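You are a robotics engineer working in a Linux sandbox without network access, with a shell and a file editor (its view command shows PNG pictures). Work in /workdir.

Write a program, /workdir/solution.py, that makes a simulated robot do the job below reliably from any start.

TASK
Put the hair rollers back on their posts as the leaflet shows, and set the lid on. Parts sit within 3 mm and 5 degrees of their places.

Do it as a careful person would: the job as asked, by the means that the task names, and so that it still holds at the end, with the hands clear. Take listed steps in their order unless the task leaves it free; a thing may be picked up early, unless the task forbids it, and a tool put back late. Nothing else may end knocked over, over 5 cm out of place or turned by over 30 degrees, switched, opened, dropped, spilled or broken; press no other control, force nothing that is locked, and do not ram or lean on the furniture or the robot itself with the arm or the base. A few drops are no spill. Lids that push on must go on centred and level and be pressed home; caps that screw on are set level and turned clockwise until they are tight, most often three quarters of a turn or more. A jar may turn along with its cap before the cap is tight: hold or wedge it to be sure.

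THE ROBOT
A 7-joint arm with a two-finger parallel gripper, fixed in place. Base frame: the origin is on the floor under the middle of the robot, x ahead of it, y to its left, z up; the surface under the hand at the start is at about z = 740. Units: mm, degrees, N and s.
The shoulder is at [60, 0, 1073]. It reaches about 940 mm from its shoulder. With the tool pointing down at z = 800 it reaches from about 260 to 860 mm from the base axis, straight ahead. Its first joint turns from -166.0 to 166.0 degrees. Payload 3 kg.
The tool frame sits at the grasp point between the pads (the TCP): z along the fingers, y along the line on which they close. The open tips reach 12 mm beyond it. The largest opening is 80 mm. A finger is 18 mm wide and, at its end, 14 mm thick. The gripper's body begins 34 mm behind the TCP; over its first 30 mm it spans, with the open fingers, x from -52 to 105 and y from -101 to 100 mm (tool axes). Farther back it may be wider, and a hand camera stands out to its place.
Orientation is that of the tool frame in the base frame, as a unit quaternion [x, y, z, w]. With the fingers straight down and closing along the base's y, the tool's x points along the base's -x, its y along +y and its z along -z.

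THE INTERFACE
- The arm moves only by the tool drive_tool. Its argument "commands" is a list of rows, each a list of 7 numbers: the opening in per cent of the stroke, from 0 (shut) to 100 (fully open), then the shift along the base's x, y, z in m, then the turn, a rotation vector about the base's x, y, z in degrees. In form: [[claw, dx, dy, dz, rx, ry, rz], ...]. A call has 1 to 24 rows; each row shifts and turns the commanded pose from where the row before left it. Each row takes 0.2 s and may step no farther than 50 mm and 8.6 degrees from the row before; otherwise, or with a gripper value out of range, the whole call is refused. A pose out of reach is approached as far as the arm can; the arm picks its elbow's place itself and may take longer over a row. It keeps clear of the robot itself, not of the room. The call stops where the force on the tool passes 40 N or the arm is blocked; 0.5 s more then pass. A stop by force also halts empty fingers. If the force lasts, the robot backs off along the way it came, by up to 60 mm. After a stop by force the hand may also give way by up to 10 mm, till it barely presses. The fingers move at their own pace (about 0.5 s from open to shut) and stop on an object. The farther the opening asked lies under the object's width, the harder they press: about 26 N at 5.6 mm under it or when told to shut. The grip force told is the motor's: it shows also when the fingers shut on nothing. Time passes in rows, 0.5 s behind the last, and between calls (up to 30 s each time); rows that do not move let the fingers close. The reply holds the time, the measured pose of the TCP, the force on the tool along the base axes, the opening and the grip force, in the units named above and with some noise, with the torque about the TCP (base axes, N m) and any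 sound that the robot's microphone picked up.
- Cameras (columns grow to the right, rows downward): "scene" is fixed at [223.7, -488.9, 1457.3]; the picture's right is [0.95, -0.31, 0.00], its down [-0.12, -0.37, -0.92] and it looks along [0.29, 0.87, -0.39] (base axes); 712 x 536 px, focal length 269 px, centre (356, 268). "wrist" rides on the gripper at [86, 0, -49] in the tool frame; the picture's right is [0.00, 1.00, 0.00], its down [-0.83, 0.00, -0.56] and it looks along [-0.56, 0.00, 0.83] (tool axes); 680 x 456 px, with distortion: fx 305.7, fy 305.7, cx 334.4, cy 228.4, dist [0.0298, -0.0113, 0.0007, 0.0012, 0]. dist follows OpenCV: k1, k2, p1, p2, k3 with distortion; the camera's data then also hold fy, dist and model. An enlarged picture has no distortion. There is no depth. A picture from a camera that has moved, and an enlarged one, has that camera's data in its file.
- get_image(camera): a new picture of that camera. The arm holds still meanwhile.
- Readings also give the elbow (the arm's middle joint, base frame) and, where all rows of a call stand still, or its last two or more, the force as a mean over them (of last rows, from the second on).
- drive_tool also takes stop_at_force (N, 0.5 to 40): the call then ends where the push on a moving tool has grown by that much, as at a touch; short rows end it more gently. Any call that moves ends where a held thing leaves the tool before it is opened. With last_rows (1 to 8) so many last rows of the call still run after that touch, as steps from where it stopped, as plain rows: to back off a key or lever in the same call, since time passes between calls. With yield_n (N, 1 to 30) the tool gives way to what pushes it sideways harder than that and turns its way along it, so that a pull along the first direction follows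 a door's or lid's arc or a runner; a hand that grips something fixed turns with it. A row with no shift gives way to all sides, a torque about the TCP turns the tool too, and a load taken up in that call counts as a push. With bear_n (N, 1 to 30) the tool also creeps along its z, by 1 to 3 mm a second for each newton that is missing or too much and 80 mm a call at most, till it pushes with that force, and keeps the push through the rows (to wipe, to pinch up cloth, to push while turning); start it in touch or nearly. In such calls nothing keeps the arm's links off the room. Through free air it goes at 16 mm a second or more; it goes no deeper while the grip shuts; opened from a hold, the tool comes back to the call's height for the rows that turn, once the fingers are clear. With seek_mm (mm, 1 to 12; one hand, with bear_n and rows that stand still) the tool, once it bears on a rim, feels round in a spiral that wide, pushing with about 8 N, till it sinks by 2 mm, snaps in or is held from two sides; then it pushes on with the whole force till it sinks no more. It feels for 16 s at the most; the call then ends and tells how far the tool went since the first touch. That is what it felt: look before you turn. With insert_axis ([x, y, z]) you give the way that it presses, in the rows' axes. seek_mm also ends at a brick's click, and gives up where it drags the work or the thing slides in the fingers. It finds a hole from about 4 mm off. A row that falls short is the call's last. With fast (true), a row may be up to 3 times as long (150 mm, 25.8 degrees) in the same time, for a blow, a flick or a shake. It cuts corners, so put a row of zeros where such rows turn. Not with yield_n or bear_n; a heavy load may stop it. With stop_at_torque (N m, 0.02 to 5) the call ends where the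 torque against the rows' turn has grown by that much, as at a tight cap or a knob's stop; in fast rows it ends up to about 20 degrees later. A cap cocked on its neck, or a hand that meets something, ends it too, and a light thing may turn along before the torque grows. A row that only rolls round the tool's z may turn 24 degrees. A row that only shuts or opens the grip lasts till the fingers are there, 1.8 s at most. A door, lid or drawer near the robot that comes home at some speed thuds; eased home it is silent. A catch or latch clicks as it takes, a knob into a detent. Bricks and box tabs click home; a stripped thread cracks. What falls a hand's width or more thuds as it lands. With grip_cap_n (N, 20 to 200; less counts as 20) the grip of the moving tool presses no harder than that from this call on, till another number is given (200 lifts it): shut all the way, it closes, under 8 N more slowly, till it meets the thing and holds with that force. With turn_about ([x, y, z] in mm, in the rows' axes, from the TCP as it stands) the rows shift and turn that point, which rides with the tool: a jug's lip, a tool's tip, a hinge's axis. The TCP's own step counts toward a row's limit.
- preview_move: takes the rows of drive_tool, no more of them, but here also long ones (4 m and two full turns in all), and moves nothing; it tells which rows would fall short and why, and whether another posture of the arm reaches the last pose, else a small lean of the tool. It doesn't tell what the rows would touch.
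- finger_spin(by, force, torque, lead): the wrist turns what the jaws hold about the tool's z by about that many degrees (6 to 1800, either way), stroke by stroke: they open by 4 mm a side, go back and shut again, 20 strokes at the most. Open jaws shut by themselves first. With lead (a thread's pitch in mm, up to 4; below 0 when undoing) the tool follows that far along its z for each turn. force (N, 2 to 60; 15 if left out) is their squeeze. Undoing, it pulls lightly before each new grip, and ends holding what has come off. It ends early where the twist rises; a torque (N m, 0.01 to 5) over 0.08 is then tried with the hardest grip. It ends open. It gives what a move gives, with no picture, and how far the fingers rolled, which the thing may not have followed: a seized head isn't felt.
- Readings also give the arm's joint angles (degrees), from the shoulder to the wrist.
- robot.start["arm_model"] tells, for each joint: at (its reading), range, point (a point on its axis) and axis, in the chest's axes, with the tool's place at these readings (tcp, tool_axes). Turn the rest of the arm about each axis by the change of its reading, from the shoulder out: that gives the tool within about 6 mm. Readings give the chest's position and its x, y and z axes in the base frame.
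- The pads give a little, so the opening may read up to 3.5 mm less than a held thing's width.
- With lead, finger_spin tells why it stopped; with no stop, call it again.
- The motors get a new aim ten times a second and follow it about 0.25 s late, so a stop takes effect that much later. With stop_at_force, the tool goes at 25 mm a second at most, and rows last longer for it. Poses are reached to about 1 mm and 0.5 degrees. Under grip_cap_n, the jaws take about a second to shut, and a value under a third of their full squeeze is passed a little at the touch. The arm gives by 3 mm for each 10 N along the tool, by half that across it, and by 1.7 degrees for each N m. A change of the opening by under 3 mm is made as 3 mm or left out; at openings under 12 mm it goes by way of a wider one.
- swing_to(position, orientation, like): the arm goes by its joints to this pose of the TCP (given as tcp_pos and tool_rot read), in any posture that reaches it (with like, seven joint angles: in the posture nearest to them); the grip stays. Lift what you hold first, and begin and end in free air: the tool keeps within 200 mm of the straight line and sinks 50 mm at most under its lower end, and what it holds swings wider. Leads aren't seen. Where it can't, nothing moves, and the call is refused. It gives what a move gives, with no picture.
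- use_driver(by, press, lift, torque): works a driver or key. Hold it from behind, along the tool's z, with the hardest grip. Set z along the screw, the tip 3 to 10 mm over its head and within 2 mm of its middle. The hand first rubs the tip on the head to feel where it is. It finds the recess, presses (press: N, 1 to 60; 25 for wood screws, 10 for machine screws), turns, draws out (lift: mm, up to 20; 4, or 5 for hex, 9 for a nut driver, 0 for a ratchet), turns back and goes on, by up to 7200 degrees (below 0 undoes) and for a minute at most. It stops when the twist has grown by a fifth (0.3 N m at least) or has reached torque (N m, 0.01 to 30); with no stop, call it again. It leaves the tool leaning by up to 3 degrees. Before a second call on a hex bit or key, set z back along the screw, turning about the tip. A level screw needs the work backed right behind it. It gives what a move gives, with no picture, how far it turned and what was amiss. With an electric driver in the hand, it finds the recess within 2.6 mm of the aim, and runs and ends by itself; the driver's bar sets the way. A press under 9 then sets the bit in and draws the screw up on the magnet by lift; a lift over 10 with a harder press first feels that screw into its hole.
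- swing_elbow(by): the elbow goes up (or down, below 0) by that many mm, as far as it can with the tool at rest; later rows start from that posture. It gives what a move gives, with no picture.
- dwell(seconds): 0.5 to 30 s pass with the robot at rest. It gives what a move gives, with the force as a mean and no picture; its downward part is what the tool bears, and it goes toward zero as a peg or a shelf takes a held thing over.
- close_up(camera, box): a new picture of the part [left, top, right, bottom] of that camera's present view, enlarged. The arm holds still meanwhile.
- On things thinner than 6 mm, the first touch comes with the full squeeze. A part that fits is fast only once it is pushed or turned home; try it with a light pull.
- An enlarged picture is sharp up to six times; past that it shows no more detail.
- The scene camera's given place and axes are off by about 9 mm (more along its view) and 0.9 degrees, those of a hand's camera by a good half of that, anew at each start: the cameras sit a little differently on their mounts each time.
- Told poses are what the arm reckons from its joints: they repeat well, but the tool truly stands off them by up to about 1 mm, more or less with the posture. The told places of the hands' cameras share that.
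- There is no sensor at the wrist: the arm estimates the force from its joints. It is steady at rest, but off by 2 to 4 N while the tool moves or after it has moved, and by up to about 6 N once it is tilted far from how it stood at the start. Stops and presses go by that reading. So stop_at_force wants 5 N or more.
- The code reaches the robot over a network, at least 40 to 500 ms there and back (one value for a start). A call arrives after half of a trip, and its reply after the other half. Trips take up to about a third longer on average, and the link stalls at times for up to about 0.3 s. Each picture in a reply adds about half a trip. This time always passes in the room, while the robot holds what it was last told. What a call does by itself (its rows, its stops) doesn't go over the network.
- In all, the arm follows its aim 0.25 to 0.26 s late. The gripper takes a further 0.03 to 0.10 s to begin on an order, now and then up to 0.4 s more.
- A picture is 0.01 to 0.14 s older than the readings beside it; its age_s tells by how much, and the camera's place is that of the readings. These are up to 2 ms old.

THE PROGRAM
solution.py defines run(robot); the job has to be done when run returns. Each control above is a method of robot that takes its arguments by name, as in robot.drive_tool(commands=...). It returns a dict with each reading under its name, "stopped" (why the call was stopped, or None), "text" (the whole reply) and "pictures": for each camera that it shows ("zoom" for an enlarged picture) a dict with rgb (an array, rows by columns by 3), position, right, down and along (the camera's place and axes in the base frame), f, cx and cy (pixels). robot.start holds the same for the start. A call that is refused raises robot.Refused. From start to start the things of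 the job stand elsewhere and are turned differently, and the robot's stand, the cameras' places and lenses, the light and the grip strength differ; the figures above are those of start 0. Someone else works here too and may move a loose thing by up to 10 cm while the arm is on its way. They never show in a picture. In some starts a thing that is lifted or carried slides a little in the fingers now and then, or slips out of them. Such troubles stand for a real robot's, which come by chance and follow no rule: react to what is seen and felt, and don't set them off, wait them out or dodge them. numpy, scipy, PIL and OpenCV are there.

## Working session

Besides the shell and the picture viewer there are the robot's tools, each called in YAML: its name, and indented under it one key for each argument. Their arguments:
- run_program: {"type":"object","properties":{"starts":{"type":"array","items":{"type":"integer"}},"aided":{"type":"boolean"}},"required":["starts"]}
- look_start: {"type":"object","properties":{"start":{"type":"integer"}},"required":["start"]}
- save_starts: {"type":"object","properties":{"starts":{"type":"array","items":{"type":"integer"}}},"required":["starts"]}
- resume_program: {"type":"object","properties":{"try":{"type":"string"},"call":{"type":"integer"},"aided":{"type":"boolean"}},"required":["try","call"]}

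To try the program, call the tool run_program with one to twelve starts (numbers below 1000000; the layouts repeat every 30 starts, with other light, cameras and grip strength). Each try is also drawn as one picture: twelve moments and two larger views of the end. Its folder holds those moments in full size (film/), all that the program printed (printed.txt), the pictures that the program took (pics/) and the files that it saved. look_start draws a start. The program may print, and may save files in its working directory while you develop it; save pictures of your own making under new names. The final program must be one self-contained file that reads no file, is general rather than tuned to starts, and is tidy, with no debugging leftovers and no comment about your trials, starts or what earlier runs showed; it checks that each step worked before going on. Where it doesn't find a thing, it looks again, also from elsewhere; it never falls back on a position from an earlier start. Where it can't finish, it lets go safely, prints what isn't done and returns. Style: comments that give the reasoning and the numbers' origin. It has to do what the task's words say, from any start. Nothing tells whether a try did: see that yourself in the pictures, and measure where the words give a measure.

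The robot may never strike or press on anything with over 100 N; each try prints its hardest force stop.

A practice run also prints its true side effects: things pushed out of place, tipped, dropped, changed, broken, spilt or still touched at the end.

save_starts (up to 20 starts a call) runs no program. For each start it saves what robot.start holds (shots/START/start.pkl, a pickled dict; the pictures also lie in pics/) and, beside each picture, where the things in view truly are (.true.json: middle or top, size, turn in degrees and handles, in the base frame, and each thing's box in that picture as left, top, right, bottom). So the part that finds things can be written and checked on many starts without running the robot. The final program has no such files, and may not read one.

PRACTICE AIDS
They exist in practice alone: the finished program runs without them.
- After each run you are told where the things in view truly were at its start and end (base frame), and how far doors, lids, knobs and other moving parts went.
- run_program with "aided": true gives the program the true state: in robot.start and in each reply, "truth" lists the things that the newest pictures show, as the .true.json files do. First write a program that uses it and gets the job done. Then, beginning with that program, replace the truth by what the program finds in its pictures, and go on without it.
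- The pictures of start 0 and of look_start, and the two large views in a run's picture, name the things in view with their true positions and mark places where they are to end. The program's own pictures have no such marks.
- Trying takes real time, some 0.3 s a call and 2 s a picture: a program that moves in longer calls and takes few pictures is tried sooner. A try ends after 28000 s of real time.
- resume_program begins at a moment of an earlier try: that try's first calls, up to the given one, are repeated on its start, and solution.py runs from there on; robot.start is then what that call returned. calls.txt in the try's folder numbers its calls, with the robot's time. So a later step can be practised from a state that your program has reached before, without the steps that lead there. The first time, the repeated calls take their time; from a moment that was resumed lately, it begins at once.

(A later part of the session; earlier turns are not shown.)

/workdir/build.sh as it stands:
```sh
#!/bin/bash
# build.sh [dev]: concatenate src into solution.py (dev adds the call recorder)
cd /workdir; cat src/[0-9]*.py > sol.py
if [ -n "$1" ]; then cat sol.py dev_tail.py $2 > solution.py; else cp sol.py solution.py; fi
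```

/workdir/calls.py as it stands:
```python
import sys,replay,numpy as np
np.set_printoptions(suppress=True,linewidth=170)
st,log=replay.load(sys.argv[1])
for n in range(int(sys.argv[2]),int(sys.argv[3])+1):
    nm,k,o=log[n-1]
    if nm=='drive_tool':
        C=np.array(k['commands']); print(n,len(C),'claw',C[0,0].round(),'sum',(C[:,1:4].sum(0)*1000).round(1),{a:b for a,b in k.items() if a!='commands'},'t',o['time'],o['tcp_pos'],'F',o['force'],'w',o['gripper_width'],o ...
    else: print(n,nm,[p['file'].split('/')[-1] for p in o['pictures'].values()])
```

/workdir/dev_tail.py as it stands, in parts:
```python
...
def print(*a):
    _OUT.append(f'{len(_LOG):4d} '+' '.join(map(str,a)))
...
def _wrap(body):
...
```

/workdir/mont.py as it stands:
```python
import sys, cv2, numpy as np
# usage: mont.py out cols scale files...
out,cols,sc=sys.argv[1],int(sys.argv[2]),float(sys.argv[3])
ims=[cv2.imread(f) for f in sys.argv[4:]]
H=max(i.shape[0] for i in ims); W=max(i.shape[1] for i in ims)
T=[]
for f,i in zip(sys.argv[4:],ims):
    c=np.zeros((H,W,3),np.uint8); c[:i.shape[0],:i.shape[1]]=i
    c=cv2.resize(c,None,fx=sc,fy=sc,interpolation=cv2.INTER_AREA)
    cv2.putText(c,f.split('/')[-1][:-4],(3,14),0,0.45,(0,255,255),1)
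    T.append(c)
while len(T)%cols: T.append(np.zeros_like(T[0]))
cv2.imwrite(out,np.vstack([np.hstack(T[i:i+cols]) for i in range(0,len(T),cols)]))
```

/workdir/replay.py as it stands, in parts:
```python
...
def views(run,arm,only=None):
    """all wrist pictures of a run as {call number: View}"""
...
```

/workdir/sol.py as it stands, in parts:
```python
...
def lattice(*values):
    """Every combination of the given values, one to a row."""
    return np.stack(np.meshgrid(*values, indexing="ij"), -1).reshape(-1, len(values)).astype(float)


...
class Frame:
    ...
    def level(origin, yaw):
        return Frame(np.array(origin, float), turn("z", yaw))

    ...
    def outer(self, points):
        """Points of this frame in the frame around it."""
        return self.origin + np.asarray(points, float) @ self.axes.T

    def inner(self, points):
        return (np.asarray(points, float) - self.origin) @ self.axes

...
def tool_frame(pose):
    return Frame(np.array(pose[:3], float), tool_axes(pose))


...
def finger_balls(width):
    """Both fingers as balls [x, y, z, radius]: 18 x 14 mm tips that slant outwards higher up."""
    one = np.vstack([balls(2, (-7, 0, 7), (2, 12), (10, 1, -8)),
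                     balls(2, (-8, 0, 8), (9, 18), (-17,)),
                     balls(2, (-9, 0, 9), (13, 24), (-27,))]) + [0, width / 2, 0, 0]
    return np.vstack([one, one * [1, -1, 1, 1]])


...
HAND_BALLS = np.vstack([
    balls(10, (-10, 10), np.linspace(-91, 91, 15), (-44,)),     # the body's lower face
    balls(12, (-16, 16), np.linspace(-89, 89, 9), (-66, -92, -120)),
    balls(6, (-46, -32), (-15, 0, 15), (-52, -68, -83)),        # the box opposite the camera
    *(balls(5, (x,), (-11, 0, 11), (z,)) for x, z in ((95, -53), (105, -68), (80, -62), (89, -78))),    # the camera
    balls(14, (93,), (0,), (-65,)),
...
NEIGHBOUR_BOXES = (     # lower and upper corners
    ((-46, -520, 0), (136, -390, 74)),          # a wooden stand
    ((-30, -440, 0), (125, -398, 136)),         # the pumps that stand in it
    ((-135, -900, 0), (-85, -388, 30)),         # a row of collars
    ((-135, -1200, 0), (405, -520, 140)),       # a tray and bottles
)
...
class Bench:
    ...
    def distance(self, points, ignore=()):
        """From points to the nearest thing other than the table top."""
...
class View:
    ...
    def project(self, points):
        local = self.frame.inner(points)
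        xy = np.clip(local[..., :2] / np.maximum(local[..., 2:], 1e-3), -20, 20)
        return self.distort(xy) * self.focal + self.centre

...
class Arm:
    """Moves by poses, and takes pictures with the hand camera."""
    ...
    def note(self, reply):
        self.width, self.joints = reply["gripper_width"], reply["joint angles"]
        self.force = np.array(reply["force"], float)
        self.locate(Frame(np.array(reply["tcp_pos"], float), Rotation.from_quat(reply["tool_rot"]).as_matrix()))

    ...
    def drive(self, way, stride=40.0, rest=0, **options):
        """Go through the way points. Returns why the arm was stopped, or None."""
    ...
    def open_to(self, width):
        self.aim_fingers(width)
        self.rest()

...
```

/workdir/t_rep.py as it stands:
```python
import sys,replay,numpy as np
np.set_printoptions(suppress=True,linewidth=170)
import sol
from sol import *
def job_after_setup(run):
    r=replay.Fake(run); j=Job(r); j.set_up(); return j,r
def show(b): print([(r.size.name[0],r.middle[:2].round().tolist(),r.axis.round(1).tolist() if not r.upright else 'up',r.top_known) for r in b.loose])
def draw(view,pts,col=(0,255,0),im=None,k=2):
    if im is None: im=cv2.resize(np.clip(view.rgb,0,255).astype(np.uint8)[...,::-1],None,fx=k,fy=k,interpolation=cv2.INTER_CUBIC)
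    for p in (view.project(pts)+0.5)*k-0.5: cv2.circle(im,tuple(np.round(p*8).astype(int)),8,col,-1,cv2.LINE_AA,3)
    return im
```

```bash
cd /workdir; python mont.py v/a.png 2 1 runs/013_start4/pics/240_wrist.png $(python calls.py 013_start13 308 310 | grep -o "[0-9]*_wrist.png" | sed 's#^#runs/013_start13/pics/#')
```

```text
(no output)
```

View /workdir/v/a.png

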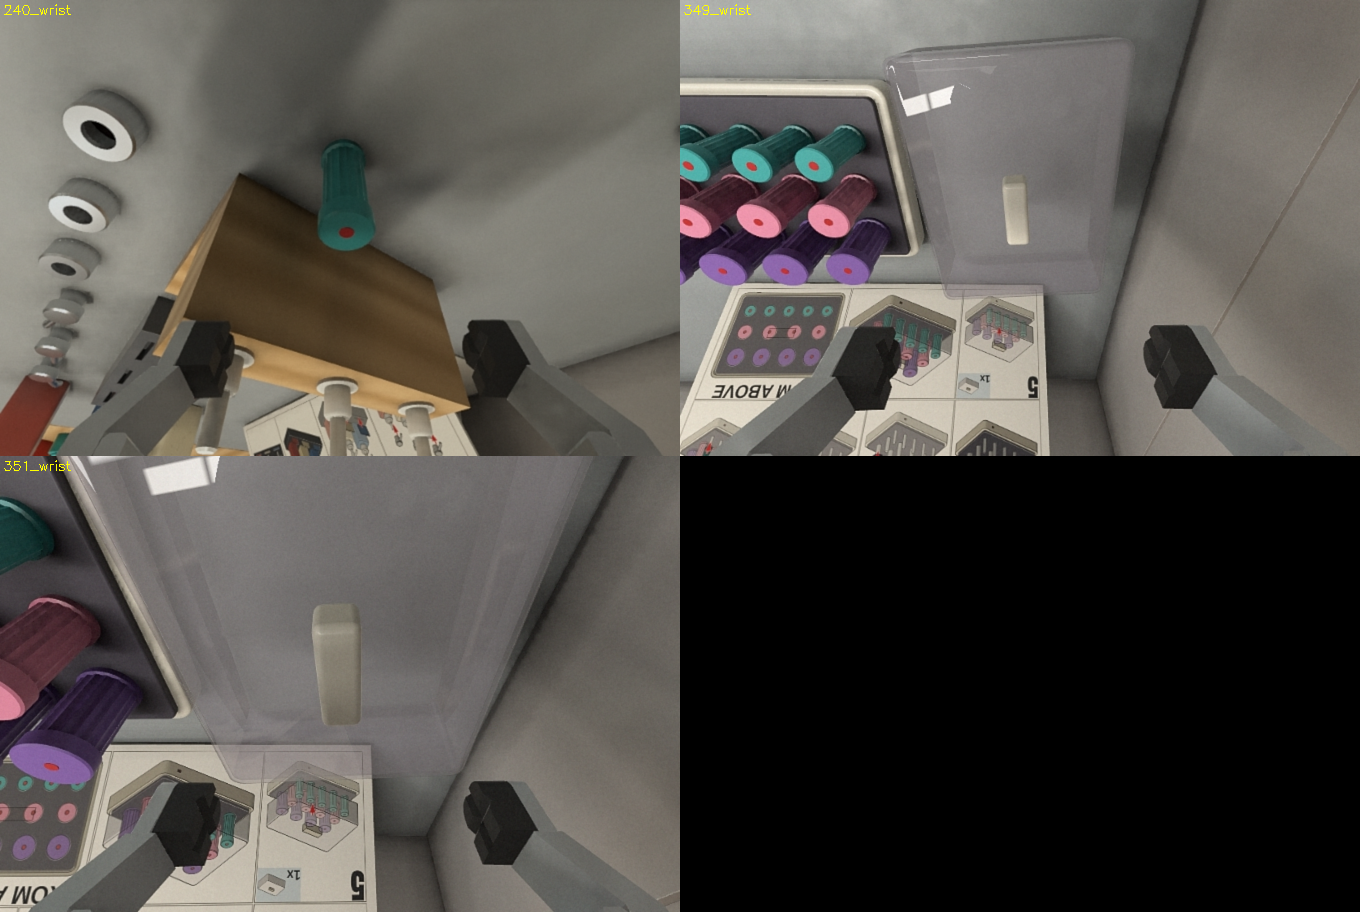

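```bash
cd /workdir && cat > dev_probe.py <<'E'
def _probe(robot):
    arm=Arm.__new__(Arm); arm.robot=robot; arm.note(robot.start); arm.claw=46
    z=[0]*6; rng=np.random.default_rng(1); p0=arm.pose.copy(); n=0; W=[]
    for k in range(70):
        r=robot.drive_tool(commands=[[w*1.25,*z] for w in (31,27.5,24.5,21.5,0)])
        W.append(r['gripper_width'])
        if r['stopped']: n+=1; _bi.print(k,r['stopped'][:70])
        arm.open_to(37)
        arm.drive([p0+[*rng.uniform(-1.5,1.5,2),0,rng.uniform(-5,5),rng.uniform(-4,4),rng.uniform(-1.5,1.5)]])
    _bi.print(n,min(W),max(W))
run=_wrap(_probe)
E
./build.sh dev dev_probe.py; python - <<'E' | grep -v posts
from t_rep import *
run='013_start4'
j,r=job_after_setup(run); b=j.bench; b.loose=[]
pose=np.array([635,-13.3,799.5,-53,-10,0]); hand=np.vstack([finger_balls(37),HAND_BALLS]); P=tool_frame(pose).outer(hand[:,:3])
d=b.distance(P)-hand[:,3]
for i in np.argsort(d)[:5]: print(hand[i],b.site.inner(P[i]).round(),d[i].round(1))
V=replay.views(run,j.arm,range(1,226))
ims=[]
for n in (205,8,10):
    v=V[n]; pts=[]
    for lo,hi in NEIGHBOUR_BOXES[:2]:
        for a in range(3):
            ax=[np.linspace(lo[k],hi[k],30) if k==a else (lo[k],hi[k]) for k in range(3)]; pts.append(lattice(*ax))
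    ims.append(draw(v,b.site.outer(np.vstack(pts)),k=1))
cv2.imwrite('v/a.png',np.hstack(ims))
E
```

```text
[-46. -15. -52.   6.] [  10. -381.  118.] 11.2
[-16.   -66.75 -66.    12.  ] [ -51. -386.  126.] 11.8
[-16.  -44.5 -66.   12. ] [ -33. -373.  126.] 13.1
[-46. -15. -68.   6.] [   8. -379.  134.] 13.4
[-10. -52. -44.  10.] [ -40. -376.  104.] 14.4
```

resume_program:
  try: "013_start13"
  call: 296

```text
start 13: the program ran to its end; ended at 1039 s after 210 calls; force stops 1, the hardest at 40 N; side effects: none; picture: runs/015_start13/film.png
truly, at the start (base frame, mm): large hair roller middle [513.0, 152.0, 771.0], turned 104.0 degrees; large hair roller middle [432.0, 13.0, 771.0], turned 63.0 degrees; large hair roller middle [648.0, 154.0, 771.0], turned 100.0 degrees; large hair roller middle [855.0, 89.0, 771.0], turned 118.0 degrees; medium hair roller middle [573.0, 85.0, 771.0], turned 107.0 degrees; medium hair roller middle [650.0, -13.0, 771.0], turned 92.0 degrees; medium hair roller middle [785.0, 135.0, 771.0], turned 99.0 degrees; medium hair roller middle [790.0, -12.0, 755.0], turned 111.0 degrees; small hair roller middle [495.0, 54.0, 771.0], turned 163.0 degrees; small hair roller middle [502.0, 220.0, 771.0], turned 88.0 degrees; small hair roller middle [521.0, 5.0, 771.0], turned 76.0 degrees; small hair roller middle [777.0, 78.0, 771.0], turned 120.0 degrees; small hair roller middle [649.0, 52.0, 752.0], turned 19.0 degrees; clear lid middle [632.0, 567.0, 789.0], turned 4.0 degrees
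truly, at the end (base frame, mm): large hair roller middle [686.0, 357.0, 812.0], turned 134.0 degrees; large hair roller middle [686.0, 414.0, 812.0], turned 97.0 degrees; large hair roller middle [686.0, 303.0, 812.0], turned 84.0 degrees; large hair roller middle [686.0, 247.0, 812.0], turned 142.0 degrees; medium hair roller middle [633.0, 414.0, 812.0], turned 138.0 degrees; medium hair roller middle [633.0, 302.0, 812.0], turned -148.0 degrees; medium hair roller middle [633.0, 358.0, 812.0], turned 114.0 degrees; medium hair roller middle [633.0, 246.0, 812.0], turned -158.0 degrees; small hair roller middle [585.0, 375.0, 812.0], turned -92.0 degrees; small hair roller middle [585.0, 286.0, 812.0], turned 104.0 degrees; small hair roller middle [585.0, 420.0, 812.0], turned 112.0 degrees; small hair roller middle [585.0, 331.0, 812.0], turned -153.0 degrees; small hair roller middle [623.0, 91.0, 771.0], turned 151.0 degrees; clear lid middle [632.0, 567.0, 789.0], turned 4.0 degrees; drying rack middle [680.0, -123.0, 789.0], turned 90.0 degrees; roller heater middle [635.0, 330.0, 784.0], turned -90.0 degrees
60 stopped in row 3: the force on the tool passed its limit at 40 N (the 
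1 24.5 25.5
163 s;
```

View /workdir/v/a.png

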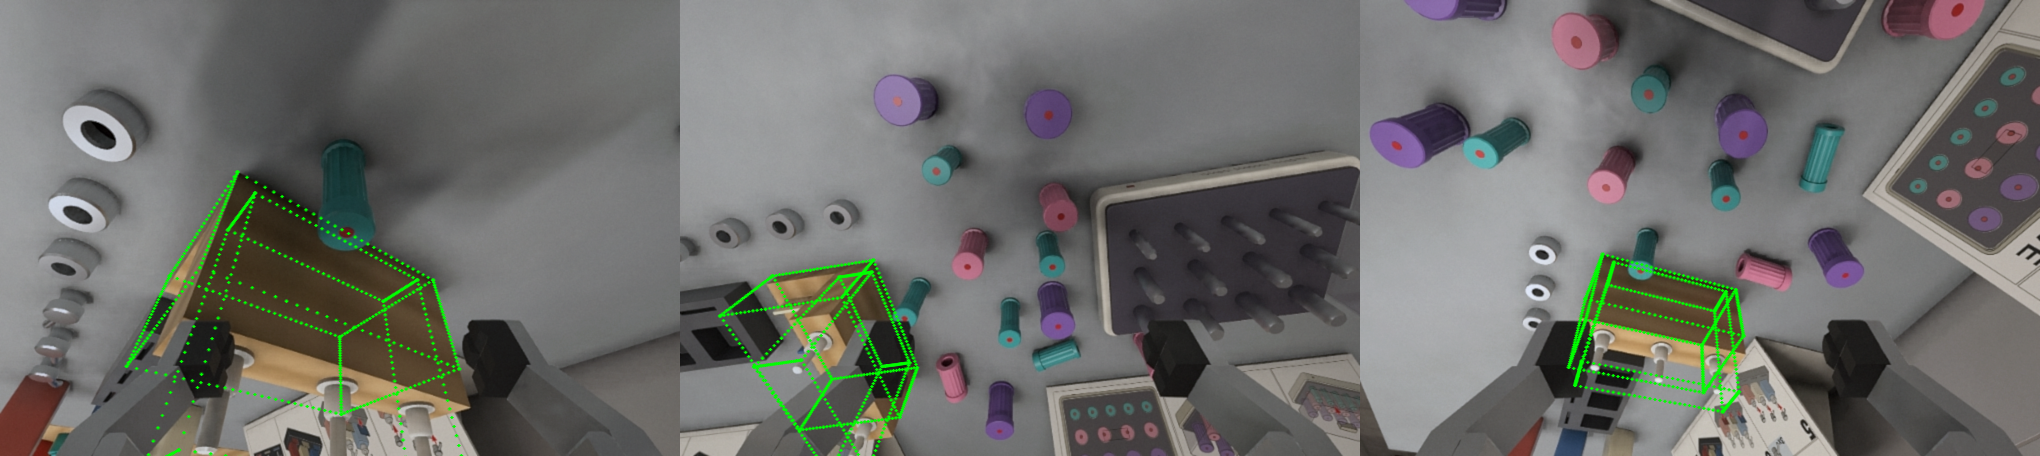

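```bash
cd /workdir && cat > dev_probe.py <<'E'
def _probe(robot):
    arm=Arm.__new__(Arm); arm.robot=robot; arm.note(robot.start); arm.claw=46
    rng=np.random.default_rng(1); p0=arm.pose.copy()
    modes={'steps':((31,27.5,24.5,21.5,0),200),'cap':((0,0,0,0),30),'near':((30,26.5,26.5,0,0),200),'capnear':((30,26.5,26.5,0,0),30)}
    for name,(ws,cap) in modes.items():
        n=[]; W=[]
        for k in range(36):
            r=robot.drive_tool(commands=[[w*1.25,0,0,-0.00002,0,0,0] for w in ws],stop_at_force=6,grip_cap_n=cap)
            W.append(r['grasp_force'])
            if r['stopped']: n.append(r['stopped'][11:17]+('L'+r['stopped'][58:62] if 'limit' in r['stopped'] else ''))
            arm.open_to(37)
            arm.drive([p0+[*rng.uniform(-1.5,1.5,2),0,rng.uniform(-5,5),rng.uniform(-4,4),rng.uniform(-1.5,1.5)]])
        _bi.print(name,len(n),n[:8],np.median(W))
_MAX_CALLS=2000
run=_wrap(_probe)
E
./build.sh dev dev_probe.py; cat > t_handle.py <<'E'
from t_rep import *
ims=[]
for run,ns in (('013_start13',(308,310,331,333)),):
    j,r=job_after_setup(run); b=j.bench
    V=replay.views(run,j.arm,set(ns)|{18})
    print({n:v.tool.origin.round() for n,v in V.items()})
    for n,v in V.items():
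        lid=Frame.level([632,567,740.6],4); c=v.project(lid.outer([0,0,90])).astype(int)
        k=5; im=draw(v,lid.outer(lattice((-28,28),(-10,-8,8,10),(78,98))),k=k)
        ims.append(im[max(0,(c[1]-75)*k):,max(0,(c[0]-40)*k):][:750,:400])
H=min(i.shape[0] for i in ims); cv2.imwrite('v/a.png',np.hstack([i[:H] for i in ims]))
E
python t_handle.py | grep -v posts; python calls.py 013_start13 311 314
```

```text
{308: array([ 580.,  567., 1003.]), 310: array([630., 566., 900.]), 331: array([ 579.,  565., 1004.]), 333: array([630., 565., 899.])}
311 3 claw 35.0 sum [ -0.4  -1.1 -20.1] {} t 728.6 [629.0, 564.9, 879.6] F [0.0, -0.5, -0.7] w 28.2 0.1 
312 10 claw 35.0 sum [  0.5   0.1 -45. ] {'stop_at_force': 8.0} t 731.3 [630.5, 565.0, 834.3] F [-0.7, 0.0, -0.4] w 28.2 0.1 
313 2 claw 0.0 sum [0. 0. 0.] {} t 732.6 [630.5, 564.9, 834.4] F [-0.7, -0.6, -0.4] w 19.9 20.6 
314 2 claw 0.0 sum [0. 0. 0.] {} t 733.7 [630.5, 564.9, 834.4] F [-0.6, -0.7, -0.4] w 19.9 20.1 
```

resume_program:
  try: "013_start13"
  call: 296

```text
start 13: the program ran to its end; ended at 1318 s after 432 calls; force stops 1, the hardest at 40 N; side effects: none; picture: runs/016_start13/film.png
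truly, at the start (base frame, mm): large hair roller middle [513.0, 152.0, 771.0], turned 104.0 degrees; large hair roller middle [432.0, 13.0, 771.0], turned 63.0 degrees; large hair roller middle [648.0, 154.0, 771.0], turned 100.0 degrees; large hair roller middle [855.0, 89.0, 771.0], turned 118.0 degrees; medium hair roller middle [573.0, 85.0, 771.0], turned 107.0 degrees; medium hair roller middle [650.0, -13.0, 771.0], turned 92.0 degrees; medium hair roller middle [785.0, 135.0, 771.0], turned 99.0 degrees; medium hair roller middle [790.0, -12.0, 755.0], turned 111.0 degrees; small hair roller middle [495.0, 54.0, 771.0], turned 163.0 degrees; small hair roller middle [502.0, 220.0, 771.0], turned 88.0 degrees; small hair roller middle [521.0, 5.0, 771.0], turned 76.0 degrees; small hair roller middle [777.0, 78.0, 771.0], turned 120.0 degrees; small hair roller middle [649.0, 52.0, 752.0], turned 19.0 degrees; clear lid middle [632.0, 567.0, 789.0], turned 4.0 degrees
truly, at the end (base frame, mm): large hair roller middle [686.0, 357.0, 812.0], turned 134.0 degrees; large hair roller middle [686.0, 414.0, 812.0], turned 97.0 degrees; large hair roller middle [686.0, 303.0, 812.0], turned 84.0 degrees; large hair roller middle [686.0, 247.0, 812.0], turned 142.0 degrees; medium hair roller middle [633.0, 414.0, 812.0], turned 138.0 degrees; medium hair roller middle [633.0, 302.0, 812.0], turned -148.0 degrees; medium hair roller middle [633.0, 358.0, 812.0], turned 114.0 degrees; medium hair roller middle [633.0, 246.0, 812.0], turned -158.0 degrees; small hair roller middle [585.0, 375.0, 812.0], turned -92.0 degrees; small hair roller middle [585.0, 286.0, 812.0], turned 104.0 degrees; small hair roller middle [585.0, 420.0, 812.0], turned 112.0 degrees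; small hair roller middle [585.0, 331.0, 812.0], turned -153.0 degrees; small hair roller middle [618.0, 88.0, 771.0], turned 151.0 degrees; clear lid middle [632.0, 567.0, 789.0], turned 4.0 degrees; drying rack middle [680.0, -123.0, 789.0], turned 90.0 degrees; roller heater middle [635.0, 330.0, 784.0], turned -90.0 degrees
steps 0 [] 20.0
cap 1 ['row 1:Lt 40'] 19.95
near 1 ['row 4:'] 19.9
capnear 0 [] 20.0
276 s;
```

View /workdir/v/a.png

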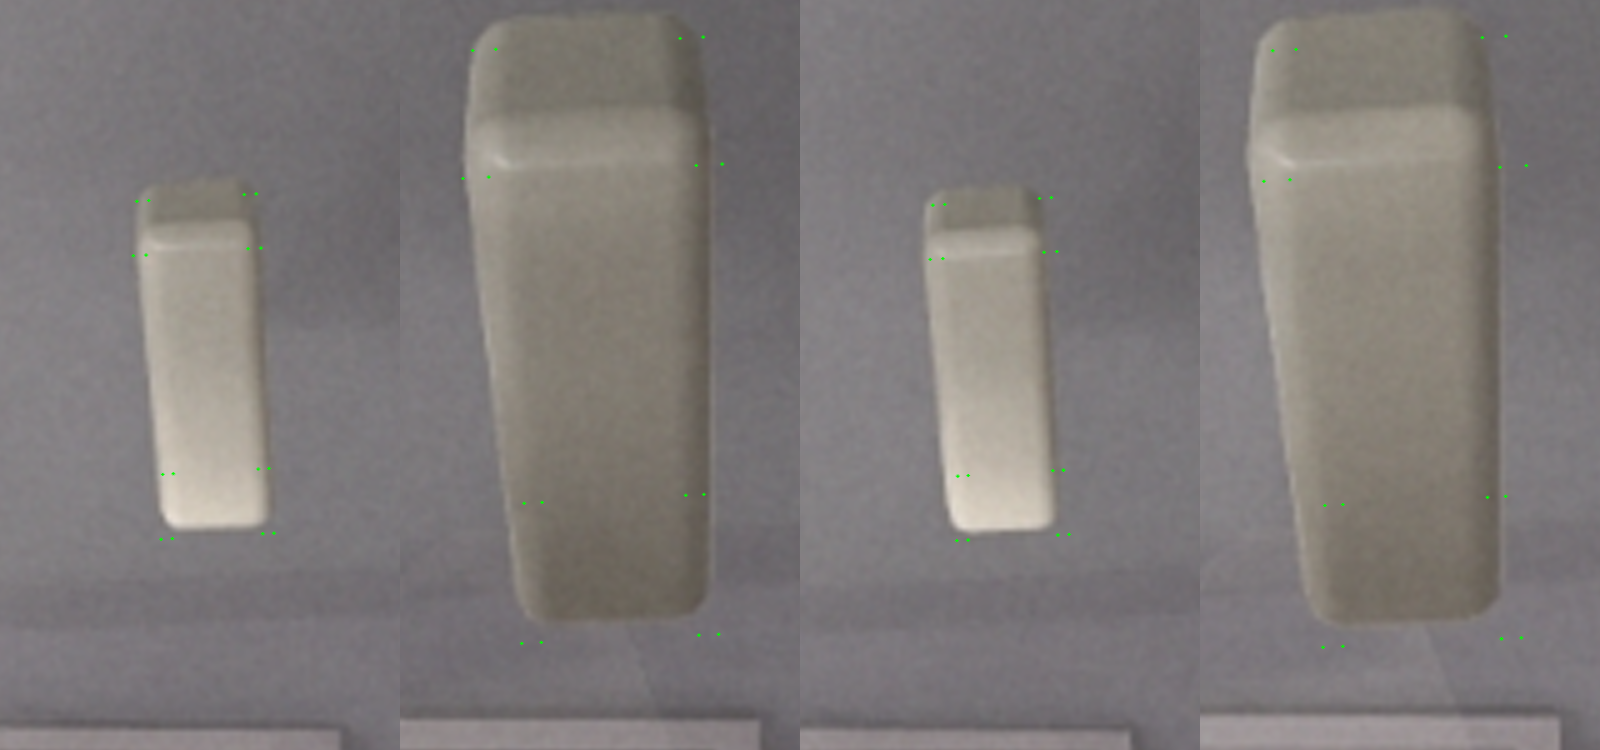

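```bash
cd /workdir; ls; wc -l src/*; cat build.sh; cat dev_tail.py
```

```text
ba.py
build.sh
calls.py
dev_probe.py
dev_survey.py
dev_tail.py
ed.py
geo.py
m1.py
m2.py
m3.py
m4.py
m5.py
mont.py
pics
replay.py
runs
sheet.py
shots
sol.py
solution.py
src
start0
t_col.py
t_handle.py
t_heat.py
t_held.py
t_mount.py
t_over.py
t_plan.py
t_post.py
t_rep.py
truths.py
v
  167 src/10_parts.py
  240 src/30_plan.py
  274 src/35_grasp.py
  564 src/40_view.py
   98 src/60_arm.py
  182 src/80_survey.py
  264 src/85_job.py
 1789 total
#!/bin/bash
# build.sh [dev]: concatenate src into solution.py (dev adds the call recorder)
cd /workdir; cat src/[0-9]*.py > sol.py
if [ -n "$1" ]; then cat sol.py dev_tail.py $2 > solution.py; else cp sol.py solution.py; fi


# ---- dev recorder
import pickle as _pk, traceback as _tb, builtins as _bi, time as _tm
_LOG=[]; _OUT=[]
def print(*a):
    _OUT.append(f'{len(_LOG):4d} '+' '.join(map(str,a)))
class _Rec:
    def __init__(s, robot):
        s.r=robot; s.start=robot.start; s.Refused=robot.Refused; s.log=_LOG
    def __getattr__(s, name):
        f=getattr(s.r,name)
        def call(**kw):
            if len(_LOG)>_MAX_CALLS: raise RuntimeError('dev call limit')
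            out=f(**kw); o=dict(out); o['pictures']={c:{k:v for k,v in p.items() if k!='rgb'} for c,p in out.get('pictures',{}).items()}
            s.log.append((name,kw,o))
            if out.get('stopped') and 'as much as was asked' not in out['stopped']: print(f'   [stopped: {out["stopped"][:90]}]')
            if 'sound' in out['text']: print('   [',[l for l in out['text'].split('\n') if 'sound' in l],']')
            return out
        return call
_MAX_CALLS=600
def _wrap(body):
    def run(robot):
        rec=_Rec(robot); t=_tm.time()
        try: body(rec)
        except Exception: _OUT.append(_tb.format_exc()); _bi.print(_tb.format_exc()[-300:])
        finally:
            st=dict(robot.start); st['pictures']={c:{k:v for k,v in p.items() if k!='rgb'} for c,p in st.get('pictures',{}).items()}
            _pk.dump((st,rec.log),open('log.pkl','wb')); open('out.txt','w').write('\n'.join(_OUT)+'\n')
            _bi.print(round(_tm.time()-t),'s;',' | '.join(l[:70] for l in _OUT if 'Setback' in l or l[5:6].isupper()))
    return run
if 'run' in globals(): run=_wrap(run)
```

```bash
cd /workdir; cat src/0*.py src/10_parts.py src/30_plan.py
```

```text
"""Put the hair rollers on their posts as the leaflet shows, and set the lid on.

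The leaflet's order is: four large rollers on the back row, four medium ones on the
middle row, five small ones on the front row, then the lid. A roller goes on with
its hole down and its red dot up.

The program finds the heater, calibrates the hand camera on the rollers' dots and then
repeats one loop: look, choose a grasp that is in reach and clear of everything, look
again, grip, measure the part in the fingers, place it, and check the result. A roller
that lies is first stood up on a free patch of the table.

Units are mm, degrees and N, in the base frame unless another is named.
"""
from copy import copy
from dataclasses import dataclass

import cv2
import numpy as np
from scipy.ndimage import gaussian_filter1d, maximum_filter
from scipy.optimize import least_squares
from scipy.spatial.transform import Rotation

# ---------------------------------------------------------------------------------
# The parts. Their sizes are triangulated from enlarged hand-camera pictures.
# The heater's frame has its origin on the table under the heater's middle, x towards
# the row of thick posts and y along the rows.
# ---------------------------------------------------------------------------------


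@dataclass(frozen=True)
class Size:
    name: str
    radius: float       # of the cap and the foot; the ribbed body is RIB_DEPTH thinner
    hue: float          # degrees, after white balance
    post_radius: float
    row_x: float        # where its posts stand in the heater's frame
    row_y: tuple


SIZES = (   # in the leaflet's order
    Size("large", 18.3, 271, 9, 51, (84, 28, -28, -84)),
    Size("medium", 15.3, 342, 7, -2, (84, 28, -28, -84)),
    Size("small", 12.5, 178, 5, -50, (90, 45, 0, -45, -90)),
)
ROLLER_LENGTH = 62.0
RIB_DEPTH = 1.0
DOT_RADIUS = 3.1
HEATER_HALF = np.array([93.0, 125.0])   # the cream body
DECK_HALF = np.array([84.2, 116.3])     # the dark plate on it, round which the lid sits
RIM_HEIGHT, DECK_HEIGHT, POST_HEIGHT = 34.5, 41.0, 89.0     # over the table
POST_TAPER = 2.0                        # a post's flat tip is this much thinner
LID_HALF = np.array([120.5, 88.5])      # x along its handle
LID_HEIGHT = 78.0
HANDLE_HALF = np.array([28.0, 8.0])
HANDLE_HEIGHT = 20.0
TABLE_GUESS = 740.0                     # from the task; measured again in the calibration

UP = np.array([0.0, 0.0, 1.0])


class Setback(Exception):
    """A step did not work; the job looks again and goes on from what it finds."""


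def unit(v):
    return v / np.linalg.norm(v, axis=-1, keepdims=True)


def turn(axis, degrees):
    """Rotation matrices about a named axis, for one angle or an array of them."""
    vector = np.multiply.outer(np.radians(degrees), np.eye(3)["xyz".index(axis)])
    return Rotation.from_rotvec(vector).as_matrix()


def heading(v):
    return np.degrees(np.arctan2(v[..., 1], v[..., 0]))


def wrap(degrees, period=360):
    return (degrees + period / 2) % period - period / 2


def angle_between(a, b):
    return np.degrees(np.arccos(np.clip(np.sum(a * b, -1), -1, 1)))


def lattice(*values):
    """Every combination of the given values, one to a row."""
    return np.stack(np.meshgrid(*values, indexing="ij"), -1).reshape(-1, len(values)).astype(float)


@dataclass
class Frame:
    origin: np.ndarray
    axes: np.ndarray    # as columns

    @staticmethod
    def level(origin, yaw):
        return Frame(np.array(origin, float), turn("z", yaw))

    @property
    def yaw(self):
        return heading(self.axes[:, 0])

    def outer(self, points):
        """Points of this frame in the frame around it."""
        return self.origin + np.asarray(points, float) @ self.axes.T

    def inner(self, points):
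        return (np.asarray(points, float) - self.origin) @ self.axes

    def __matmul__(self, other):
        return Frame(self.outer(other.origin), self.axes @ other.axes)

    def inverse(self):
        return Frame(-self.origin @ self.axes, self.axes.T)

    def nudged(self, step):
        """Shifted by step[:3] and turned by step[3:], both in its own axes."""
        return self @ Frame(step[:3], Rotation.from_rotvec(step[3:], degrees=True).as_matrix())


@dataclass(eq=False)
class Roller:
    size: Size
    middle: np.ndarray
    axis: np.ndarray            # from the hole to the dot
    top_known: bool = True      # an outline alone leaves open which end is which

    @property
    def top(self):
        return self.middle + self.axis * ROLLER_LENGTH / 2

    @property
    def foot(self):
        return self.middle - self.axis * ROLLER_LENGTH / 2

    @property
    def upright(self):
        return self.axis[2] > 0.9

    @property
    def lying(self):
        return abs(self.axis[2]) < 0.7

    def frame(self):
        """At its middle, with z along the axis and, if it lies, x level."""
        x = unit(np.cross(UP if self.lying else [0, 1, 0], self.axis))
        return Frame(self.middle, np.column_stack([x, np.cross(self.axis, x), self.axis]))

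    def moved(self, frame):
        return Roller(self.size, frame.outer(self.middle), frame.axes @ self.axis, self.top_known)

    def rims(self, grow=0.0):
        """Points round its two ends."""
        angle = np.linspace(0, 2 * np.pi, 16, endpoint=False)
        ring = np.column_stack([np.cos(angle), np.sin(angle), 0 * angle]) * (self.size.radius + grow)
        end = UP * (ROLLER_LENGTH / 2 + grow)
        return self.frame().outer(np.vstack([ring - end, ring + end]))


def seats(heater):
    """The rollers as they are to end up, in the leaflet's order."""
    height = DECK_HEIGHT + ROLLER_LENGTH / 2
    return [Roller(size, heater.outer([size.row_x, y, height]), UP) for size in SIZES for y in size.row_y]


# ---------------------------------------------------------------------------------
# Reach and clearance. A pose of the hand is [x, y, z, yaw, pitch, roll]. With all three
# angles zero the fingers point down and the camera is on the -x side. Pitch turns about
# the closing line and raises the camera; yaw is not wrapped, as it winds the last joint.
# ---------------------------------------------------------------------------------

STROKE = 80.0
FINGER_REACH = 12.0     # beyond the TCP
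CAMERA_IN_TOOL = np.array([86.0, 0.0, -49.0])
CAMERA_SLANT = 34.0     # it looks towards the fingers by this much
# Link lengths, from robot.start["arm_model"].
SHOULDER = np.array([60.0, 0.0, 1073.0])
UPPER_ARM, FOREARM, FOREARM_KINK = 326.6, 392.8, 12.1
WRIST_BACK, WRIST_ASIDE = 207.0, 88.0
LAST_JOINT = (-209.0, 119.0)


def tool_axes(poses):
    poses = np.asarray(poses, float)
    down = np.diag([-1.0, 1.0, -1.0])
    return turn("z", poses[..., 3]) @ turn("x", poses[..., 5]) @ turn("y", poses[..., 4]) @ down


def tool_frame(pose):
    return Frame(np.array(pose[:3], float), tool_axes(pose))


def shifted(poses, shift):
    poses = np.array(poses, float)
    poses[..., :3] += shift
    return poses


def way_out(poses):
    """The direction in which the open fingers leave a part: upwards, square to the closing line."""
    closing = tool_axes(poses)[..., 1]
    return unit(UP - closing * closing[..., 2:])


def posture(poses):
    """The arm with its elbow up: spare reach, spare angle of the wrist's joints, wrist, forearm."""
    axes = tool_axes(poses)
    along = axes[..., 2]
    knuckle = poses[:, :3] - WRIST_BACK * along
    forearm = unit(knuckle - SHOULDER)
    for _ in range(6):      # the wrist's offset lies in the plane of the forearm and the tool
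        aside = unit(forearm - along * np.sum(forearm * along, 1, keepdims=True))
        wrist = knuckle - WRIST_ASIDE * aside
        span = np.linalg.norm(wrist - SHOULDER, axis=1)
        line = unit(wrist - SHOULDER)
        cosine = (span ** 2 + FOREARM ** 2 - UPPER_ARM ** 2) / (2 * span * FOREARM)
        dip = (np.arccos(np.clip(cosine, -1, 1)) - np.radians(FOREARM_KINK))[:, None]
        forearm = line * np.cos(dip) - unit(UP - line * line[:, 2:]) * np.sin(dip)
    last = np.degrees(np.arctan2(np.sum(aside * axes[..., 1], 1), -np.sum(aside * axes[..., 0], 1)))
    wound = heading(wrist - SHOULDER) - poses[:, 3]
    last = wound + wrap(last - wound)
    # With the tool in line with the forearm the wrist would have to flip over.
    bend = angle_between(forearm, along)
    spare_angle = np.min([last - LAST_JOINT[0], LAST_JOINT[1] - last, bend, 165 - bend], axis=0)
    return UPPER_ARM + FOREARM - span, spare_angle, wrist, forearm


def balls(radius, *values):
    points = lattice(*values)
    return np.column_stack([points, np.full(len(points), radius)])


def finger_balls(width):
    """Both fingers as balls [x, y, z, radius]: 18 x 14 mm tips that slant outwards higher up."""
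    one = np.vstack([balls(2, (-7, 0, 7), (2, 12), (10, 1, -8)),
                     balls(2, (-8, 0, 8), (9, 18), (-17,)),
                     balls(2, (-9, 0, 9), (13, 24), (-27,))]) + [0, width / 2, 0, 0]
    return np.vstack([one, one * [1, -1, 1, 1]])


# The rest of the hand, after the task's figures, side views from the scene camera and touches on the table.
HAND_BALLS = np.vstack([
    balls(10, (-10, 10), np.linspace(-91, 91, 15), (-44,)),     # the body's lower face
    balls(12, (-16, 16), np.linspace(-89, 89, 9), (-66, -92, -120)),
    balls(6, (-46, -32), (-15, 0, 15), (-52, -68, -83)),        # the box opposite the camera
    *(balls(5, (x,), (-11, 0, 11), (z,)) for x, z in ((95, -53), (105, -68), (80, -62), (89, -78))),    # the camera
    balls(14, (93,), (0,), (-65,)),
    balls(10, (45, 65), (0,), (-84,)),                          # its bracket
    balls(50, (0,), (0,), (-150, -190, -230, -270)),            # the last joint's housing
])

# What is built round the heater's site, triangulated like the parts.
LEAFLET_HALF_WIDTH, LEAFLET_LENGTH, LEAFLET_LEAN = 210.0, 297.0, 25.0      # an A3 board that leans back
LEAFLET_NEAR_X = 210.0  # about here its foot is looked for
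SIDE_WALL_Y, BACK_WALL_X, TABLE_FRONT_X = 385.0, 405.0, -340.0
NEIGHBOUR_Y = -388.0    # here another job's things begin
NEIGHBOUR_BOXES = (     # lower and upper corners
    ((-46, -520, 0), (136, -390, 74)),          # a wooden stand
    ((-30, -440, 0), (125, -398, 136)),         # the pumps that stand in it
    ((-135, -900, 0), (-85, -388, 30)),         # a row of collars
    ((-135, -1200, 0), (405, -520, 140)),       # a tray and bottles
)


def box_distance(points, low, high):
    beyond = np.maximum(np.subtract(low, points), np.subtract(points, high))
    return np.linalg.norm(np.maximum(beyond, 0), axis=-1) + np.minimum(beyond.max(-1), 0)


def rod_distance(points, middle, axis, radius, length):
    offset = points - middle
    along = offset @ axis
    out = np.sqrt(np.maximum(np.sum(offset * offset, -1) - along ** 2, 0)) - radius
    over = np.abs(along) - length / 2
    return np.hypot(np.maximum(out, 0), np.maximum(over, 0)) + np.minimum(np.maximum(out, over), 0)


def lid_balls(lid):
    """Points along the lid's lower and upper edge. Its frame's origin is on the floor under its middle."""
    x, y = LID_HALF
    heights = (0, LID_HEIGHT)
    points = np.vstack([lattice(np.linspace(-x, x, 17), (-y, y), heights), lattice((-x, x), np.linspace(-y, y, 13), heights)])
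    return np.column_stack([lid.outer(points), np.zeros(len(points))])


def roller_balls(roller):
    """A chain of balls that stands for a carried roller."""
    radius = roller.size.radius
    steps = np.linspace(-1, 1, 5)[:, None] * (ROLLER_LENGTH / 2 - radius / 2)
    return np.column_stack([roller.middle + steps * roller.axis, np.full(5, radius)])


class Bench:
    """Where things are, as far as is known, and how far the robot keeps from them."""

    def __init__(self, site):
        self.site = site        # under the heater as first found, with x away from the robot
        self.heater = site
        self.loose = []         # rollers that are not on a post
        self.filled = set()     # numbers of the seats that have their roller
        self.lid = None         # its frame, while it stands somewhere
        self.leaflet = None     # at the middle of its foot, z up its face and x into it

    @property
    def table(self):
        return self.site.origin[2]

    def seated(self):
        return [seat for number, seat in enumerate(seats(self.heater)) if number in self.filled]

    def leaning(self, x, y):
        return self.site @ Frame(np.array([x, y, 0.0]), turn("y", LEAFLET_LEAN))

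    def boards(self):
        """The leaning boards as (frame, half width). One that isn't located is taken to fill its whole stretch."""
        ours = (self.leaflet, LEAFLET_HALF_WIDTH + 2) if self.leaflet else (self.leaning(LEAFLET_NEAR_X - 20, 0), 350)
        return ours, (self.leaning(LEAFLET_NEAR_X, NEIGHBOUR_Y - 420), 400)

    def on_table(self, point):
        """Whether a roller can be there; this rules out the ones printed on the leaflet."""
        x, y, _ = self.site.inner(point)
        for board, half in self.boards():
            depth, aside, _ = board.inner([point[0], point[1], self.table])
            if depth > -5 and abs(aside) < half + 3:
                return False
        return TABLE_FRONT_X - 20 < x < BACK_WALL_X and NEIGHBOUR_Y - 200 < y < SIDE_WALL_Y

    def distance(self, points, ignore=()):
        """From points to the nearest thing other than the table top."""
        local = self.site.inner(points)
        found = [SIDE_WALL_Y - local[..., 1], BACK_WALL_X - local[..., 0],
                 box_distance(self.heater.inner(points), (*-HEATER_HALF, -50), (*HEATER_HALF, DECK_HEIGHT))]
        found += [box_distance(local, low, high) for low, high in NEIGHBOUR_BOXES]
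        found += [box_distance(board.inner(points), (0, -half, -100), (200, half, LEAFLET_LENGTH))
                  for board, half in self.boards()]
        if self.lid is not None and "lid" not in ignore:
            found.append(box_distance(self.lid.inner(points), (*-LID_HALF, -50), (*LID_HALF, LID_HEIGHT)))
        nearest = np.min(found, axis=0)

        # Posts and rollers concern only the points that are low down.
        low = local[..., 2] < DECK_HEIGHT + ROLLER_LENGTH + 90
        rods = [(self.heater.outer([size.row_x, y, POST_HEIGHT / 2]), UP, size.post_radius, POST_HEIGHT)
                for size in SIZES for y in size.row_y]
        rods += [(roller.middle, roller.axis, roller.size.radius, ROLLER_LENGTH)
                 for roller in self.loose + self.seated() if roller not in ignore]
        low_points = points[low]
        nearest[low] = np.min([nearest[low]] + [rod_distance(low_points, *rod) for rod in rods], axis=0)
        return nearest

    def clearance(self, poses, width, ignore=(), load=None):
        """The least gap round the fingers, hand, wrist and load (balls in the tool frame) at each pose."""
        poses = np.atleast_2d(poses)
        fingers = finger_balls(width)
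        hand = np.vstack([fingers, HAND_BALLS] + ([] if load is None else [load]))
        points = poses[:, None, :3] + hand[:, :3] @ tool_axes(poses).transpose(0, 2, 1)
        _, _, wrist, forearm = posture(poses)
        arm = wrist[:, None] - forearm[:, None] * np.array([0, 80, 160, 240])[:, None]
        points = np.concatenate([points, arm], axis=1)
        radius = np.r_[hand[:, 3], np.full(4, 72)]
        over_table = points[..., 2] - self.table - radius
        # The table's height is well known, so the finger tips need only 1.5 mm over it.
        tips = over_table[:, :len(fingers)]
        tips[tips > 1.5] = np.inf
        over_table[:, len(fingers) + len(HAND_BALLS):len(hand)] = np.inf    # a load may be set down on it
        return np.minimum(self.distance(points, ignore) - radius, over_table).min(axis=1)

    def best_pose(self, poses, width, ignore=(), dislike=0.0, load=None, least_gap=2.5):
        """The pose in reach that is roomiest, there and on the way down to it, and its cost.

        dislike is added to each pose's cost. Returns (None, inf) if no pose will do.
        """
        spare, spare_angle, _, _ = posture(poses)
        # Near full stretch or a joint's stop the arm follows badly, so those poses cost more.
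        cost = dislike + awkwardness(poses) + 0.4 * np.maximum(25 - spare, 0) + 0.3 * np.maximum(30 - spare_angle, 0)
        keep = np.flatnonzero((spare > 6) & (spare_angle > 12))
        gap = np.full(len(poses), np.inf)
        for back in (0, 12, 30, 60):
            if len(keep):
                there = shifted(poses[keep], back * way_out(poses[keep]))
                gap[keep] = np.minimum(gap[keep], self.clearance(there, width, ignore, load))
                keep = keep[gap[keep] > least_gap]
        if not len(keep):
            return None, np.inf
        cost = cost[keep] + 0.25 * np.maximum(12 - gap[keep], 0) ** 2
        return poses[keep[cost.argmin()]], cost.min()


def wound_yaws(point, yaws):
    """Each of these yaws in the windings that the last joint may allow at that point."""
    ahead = heading(np.asarray(point) - SHOULDER)
    yaws = ahead + wrap(np.asarray(yaws, float) - ahead)
    yaws = np.concatenate([yaws, yaws + 360])
    return yaws[(yaws > ahead - 130) & (yaws < ahead + 230)]


def poses_at(point, yaws, pitches, rolls=(0,)):
    return lattice(*np.asarray(point)[:, None], wound_yaws(point, yaws), pitches, rolls)


def awkwardness(poses):
    """Other things being equal, the hand stands upright with its camera towards the robot."""
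    swung = np.abs(poses[:, 3] - heading(poses[:, :3] - SHOULDER))
    return 0.01 * swung + 0.1 * np.abs(poses[:, 4]) + 0.3 * np.abs(poses[:, 5])

cat: 'src/0*.py': No such file or directory
```

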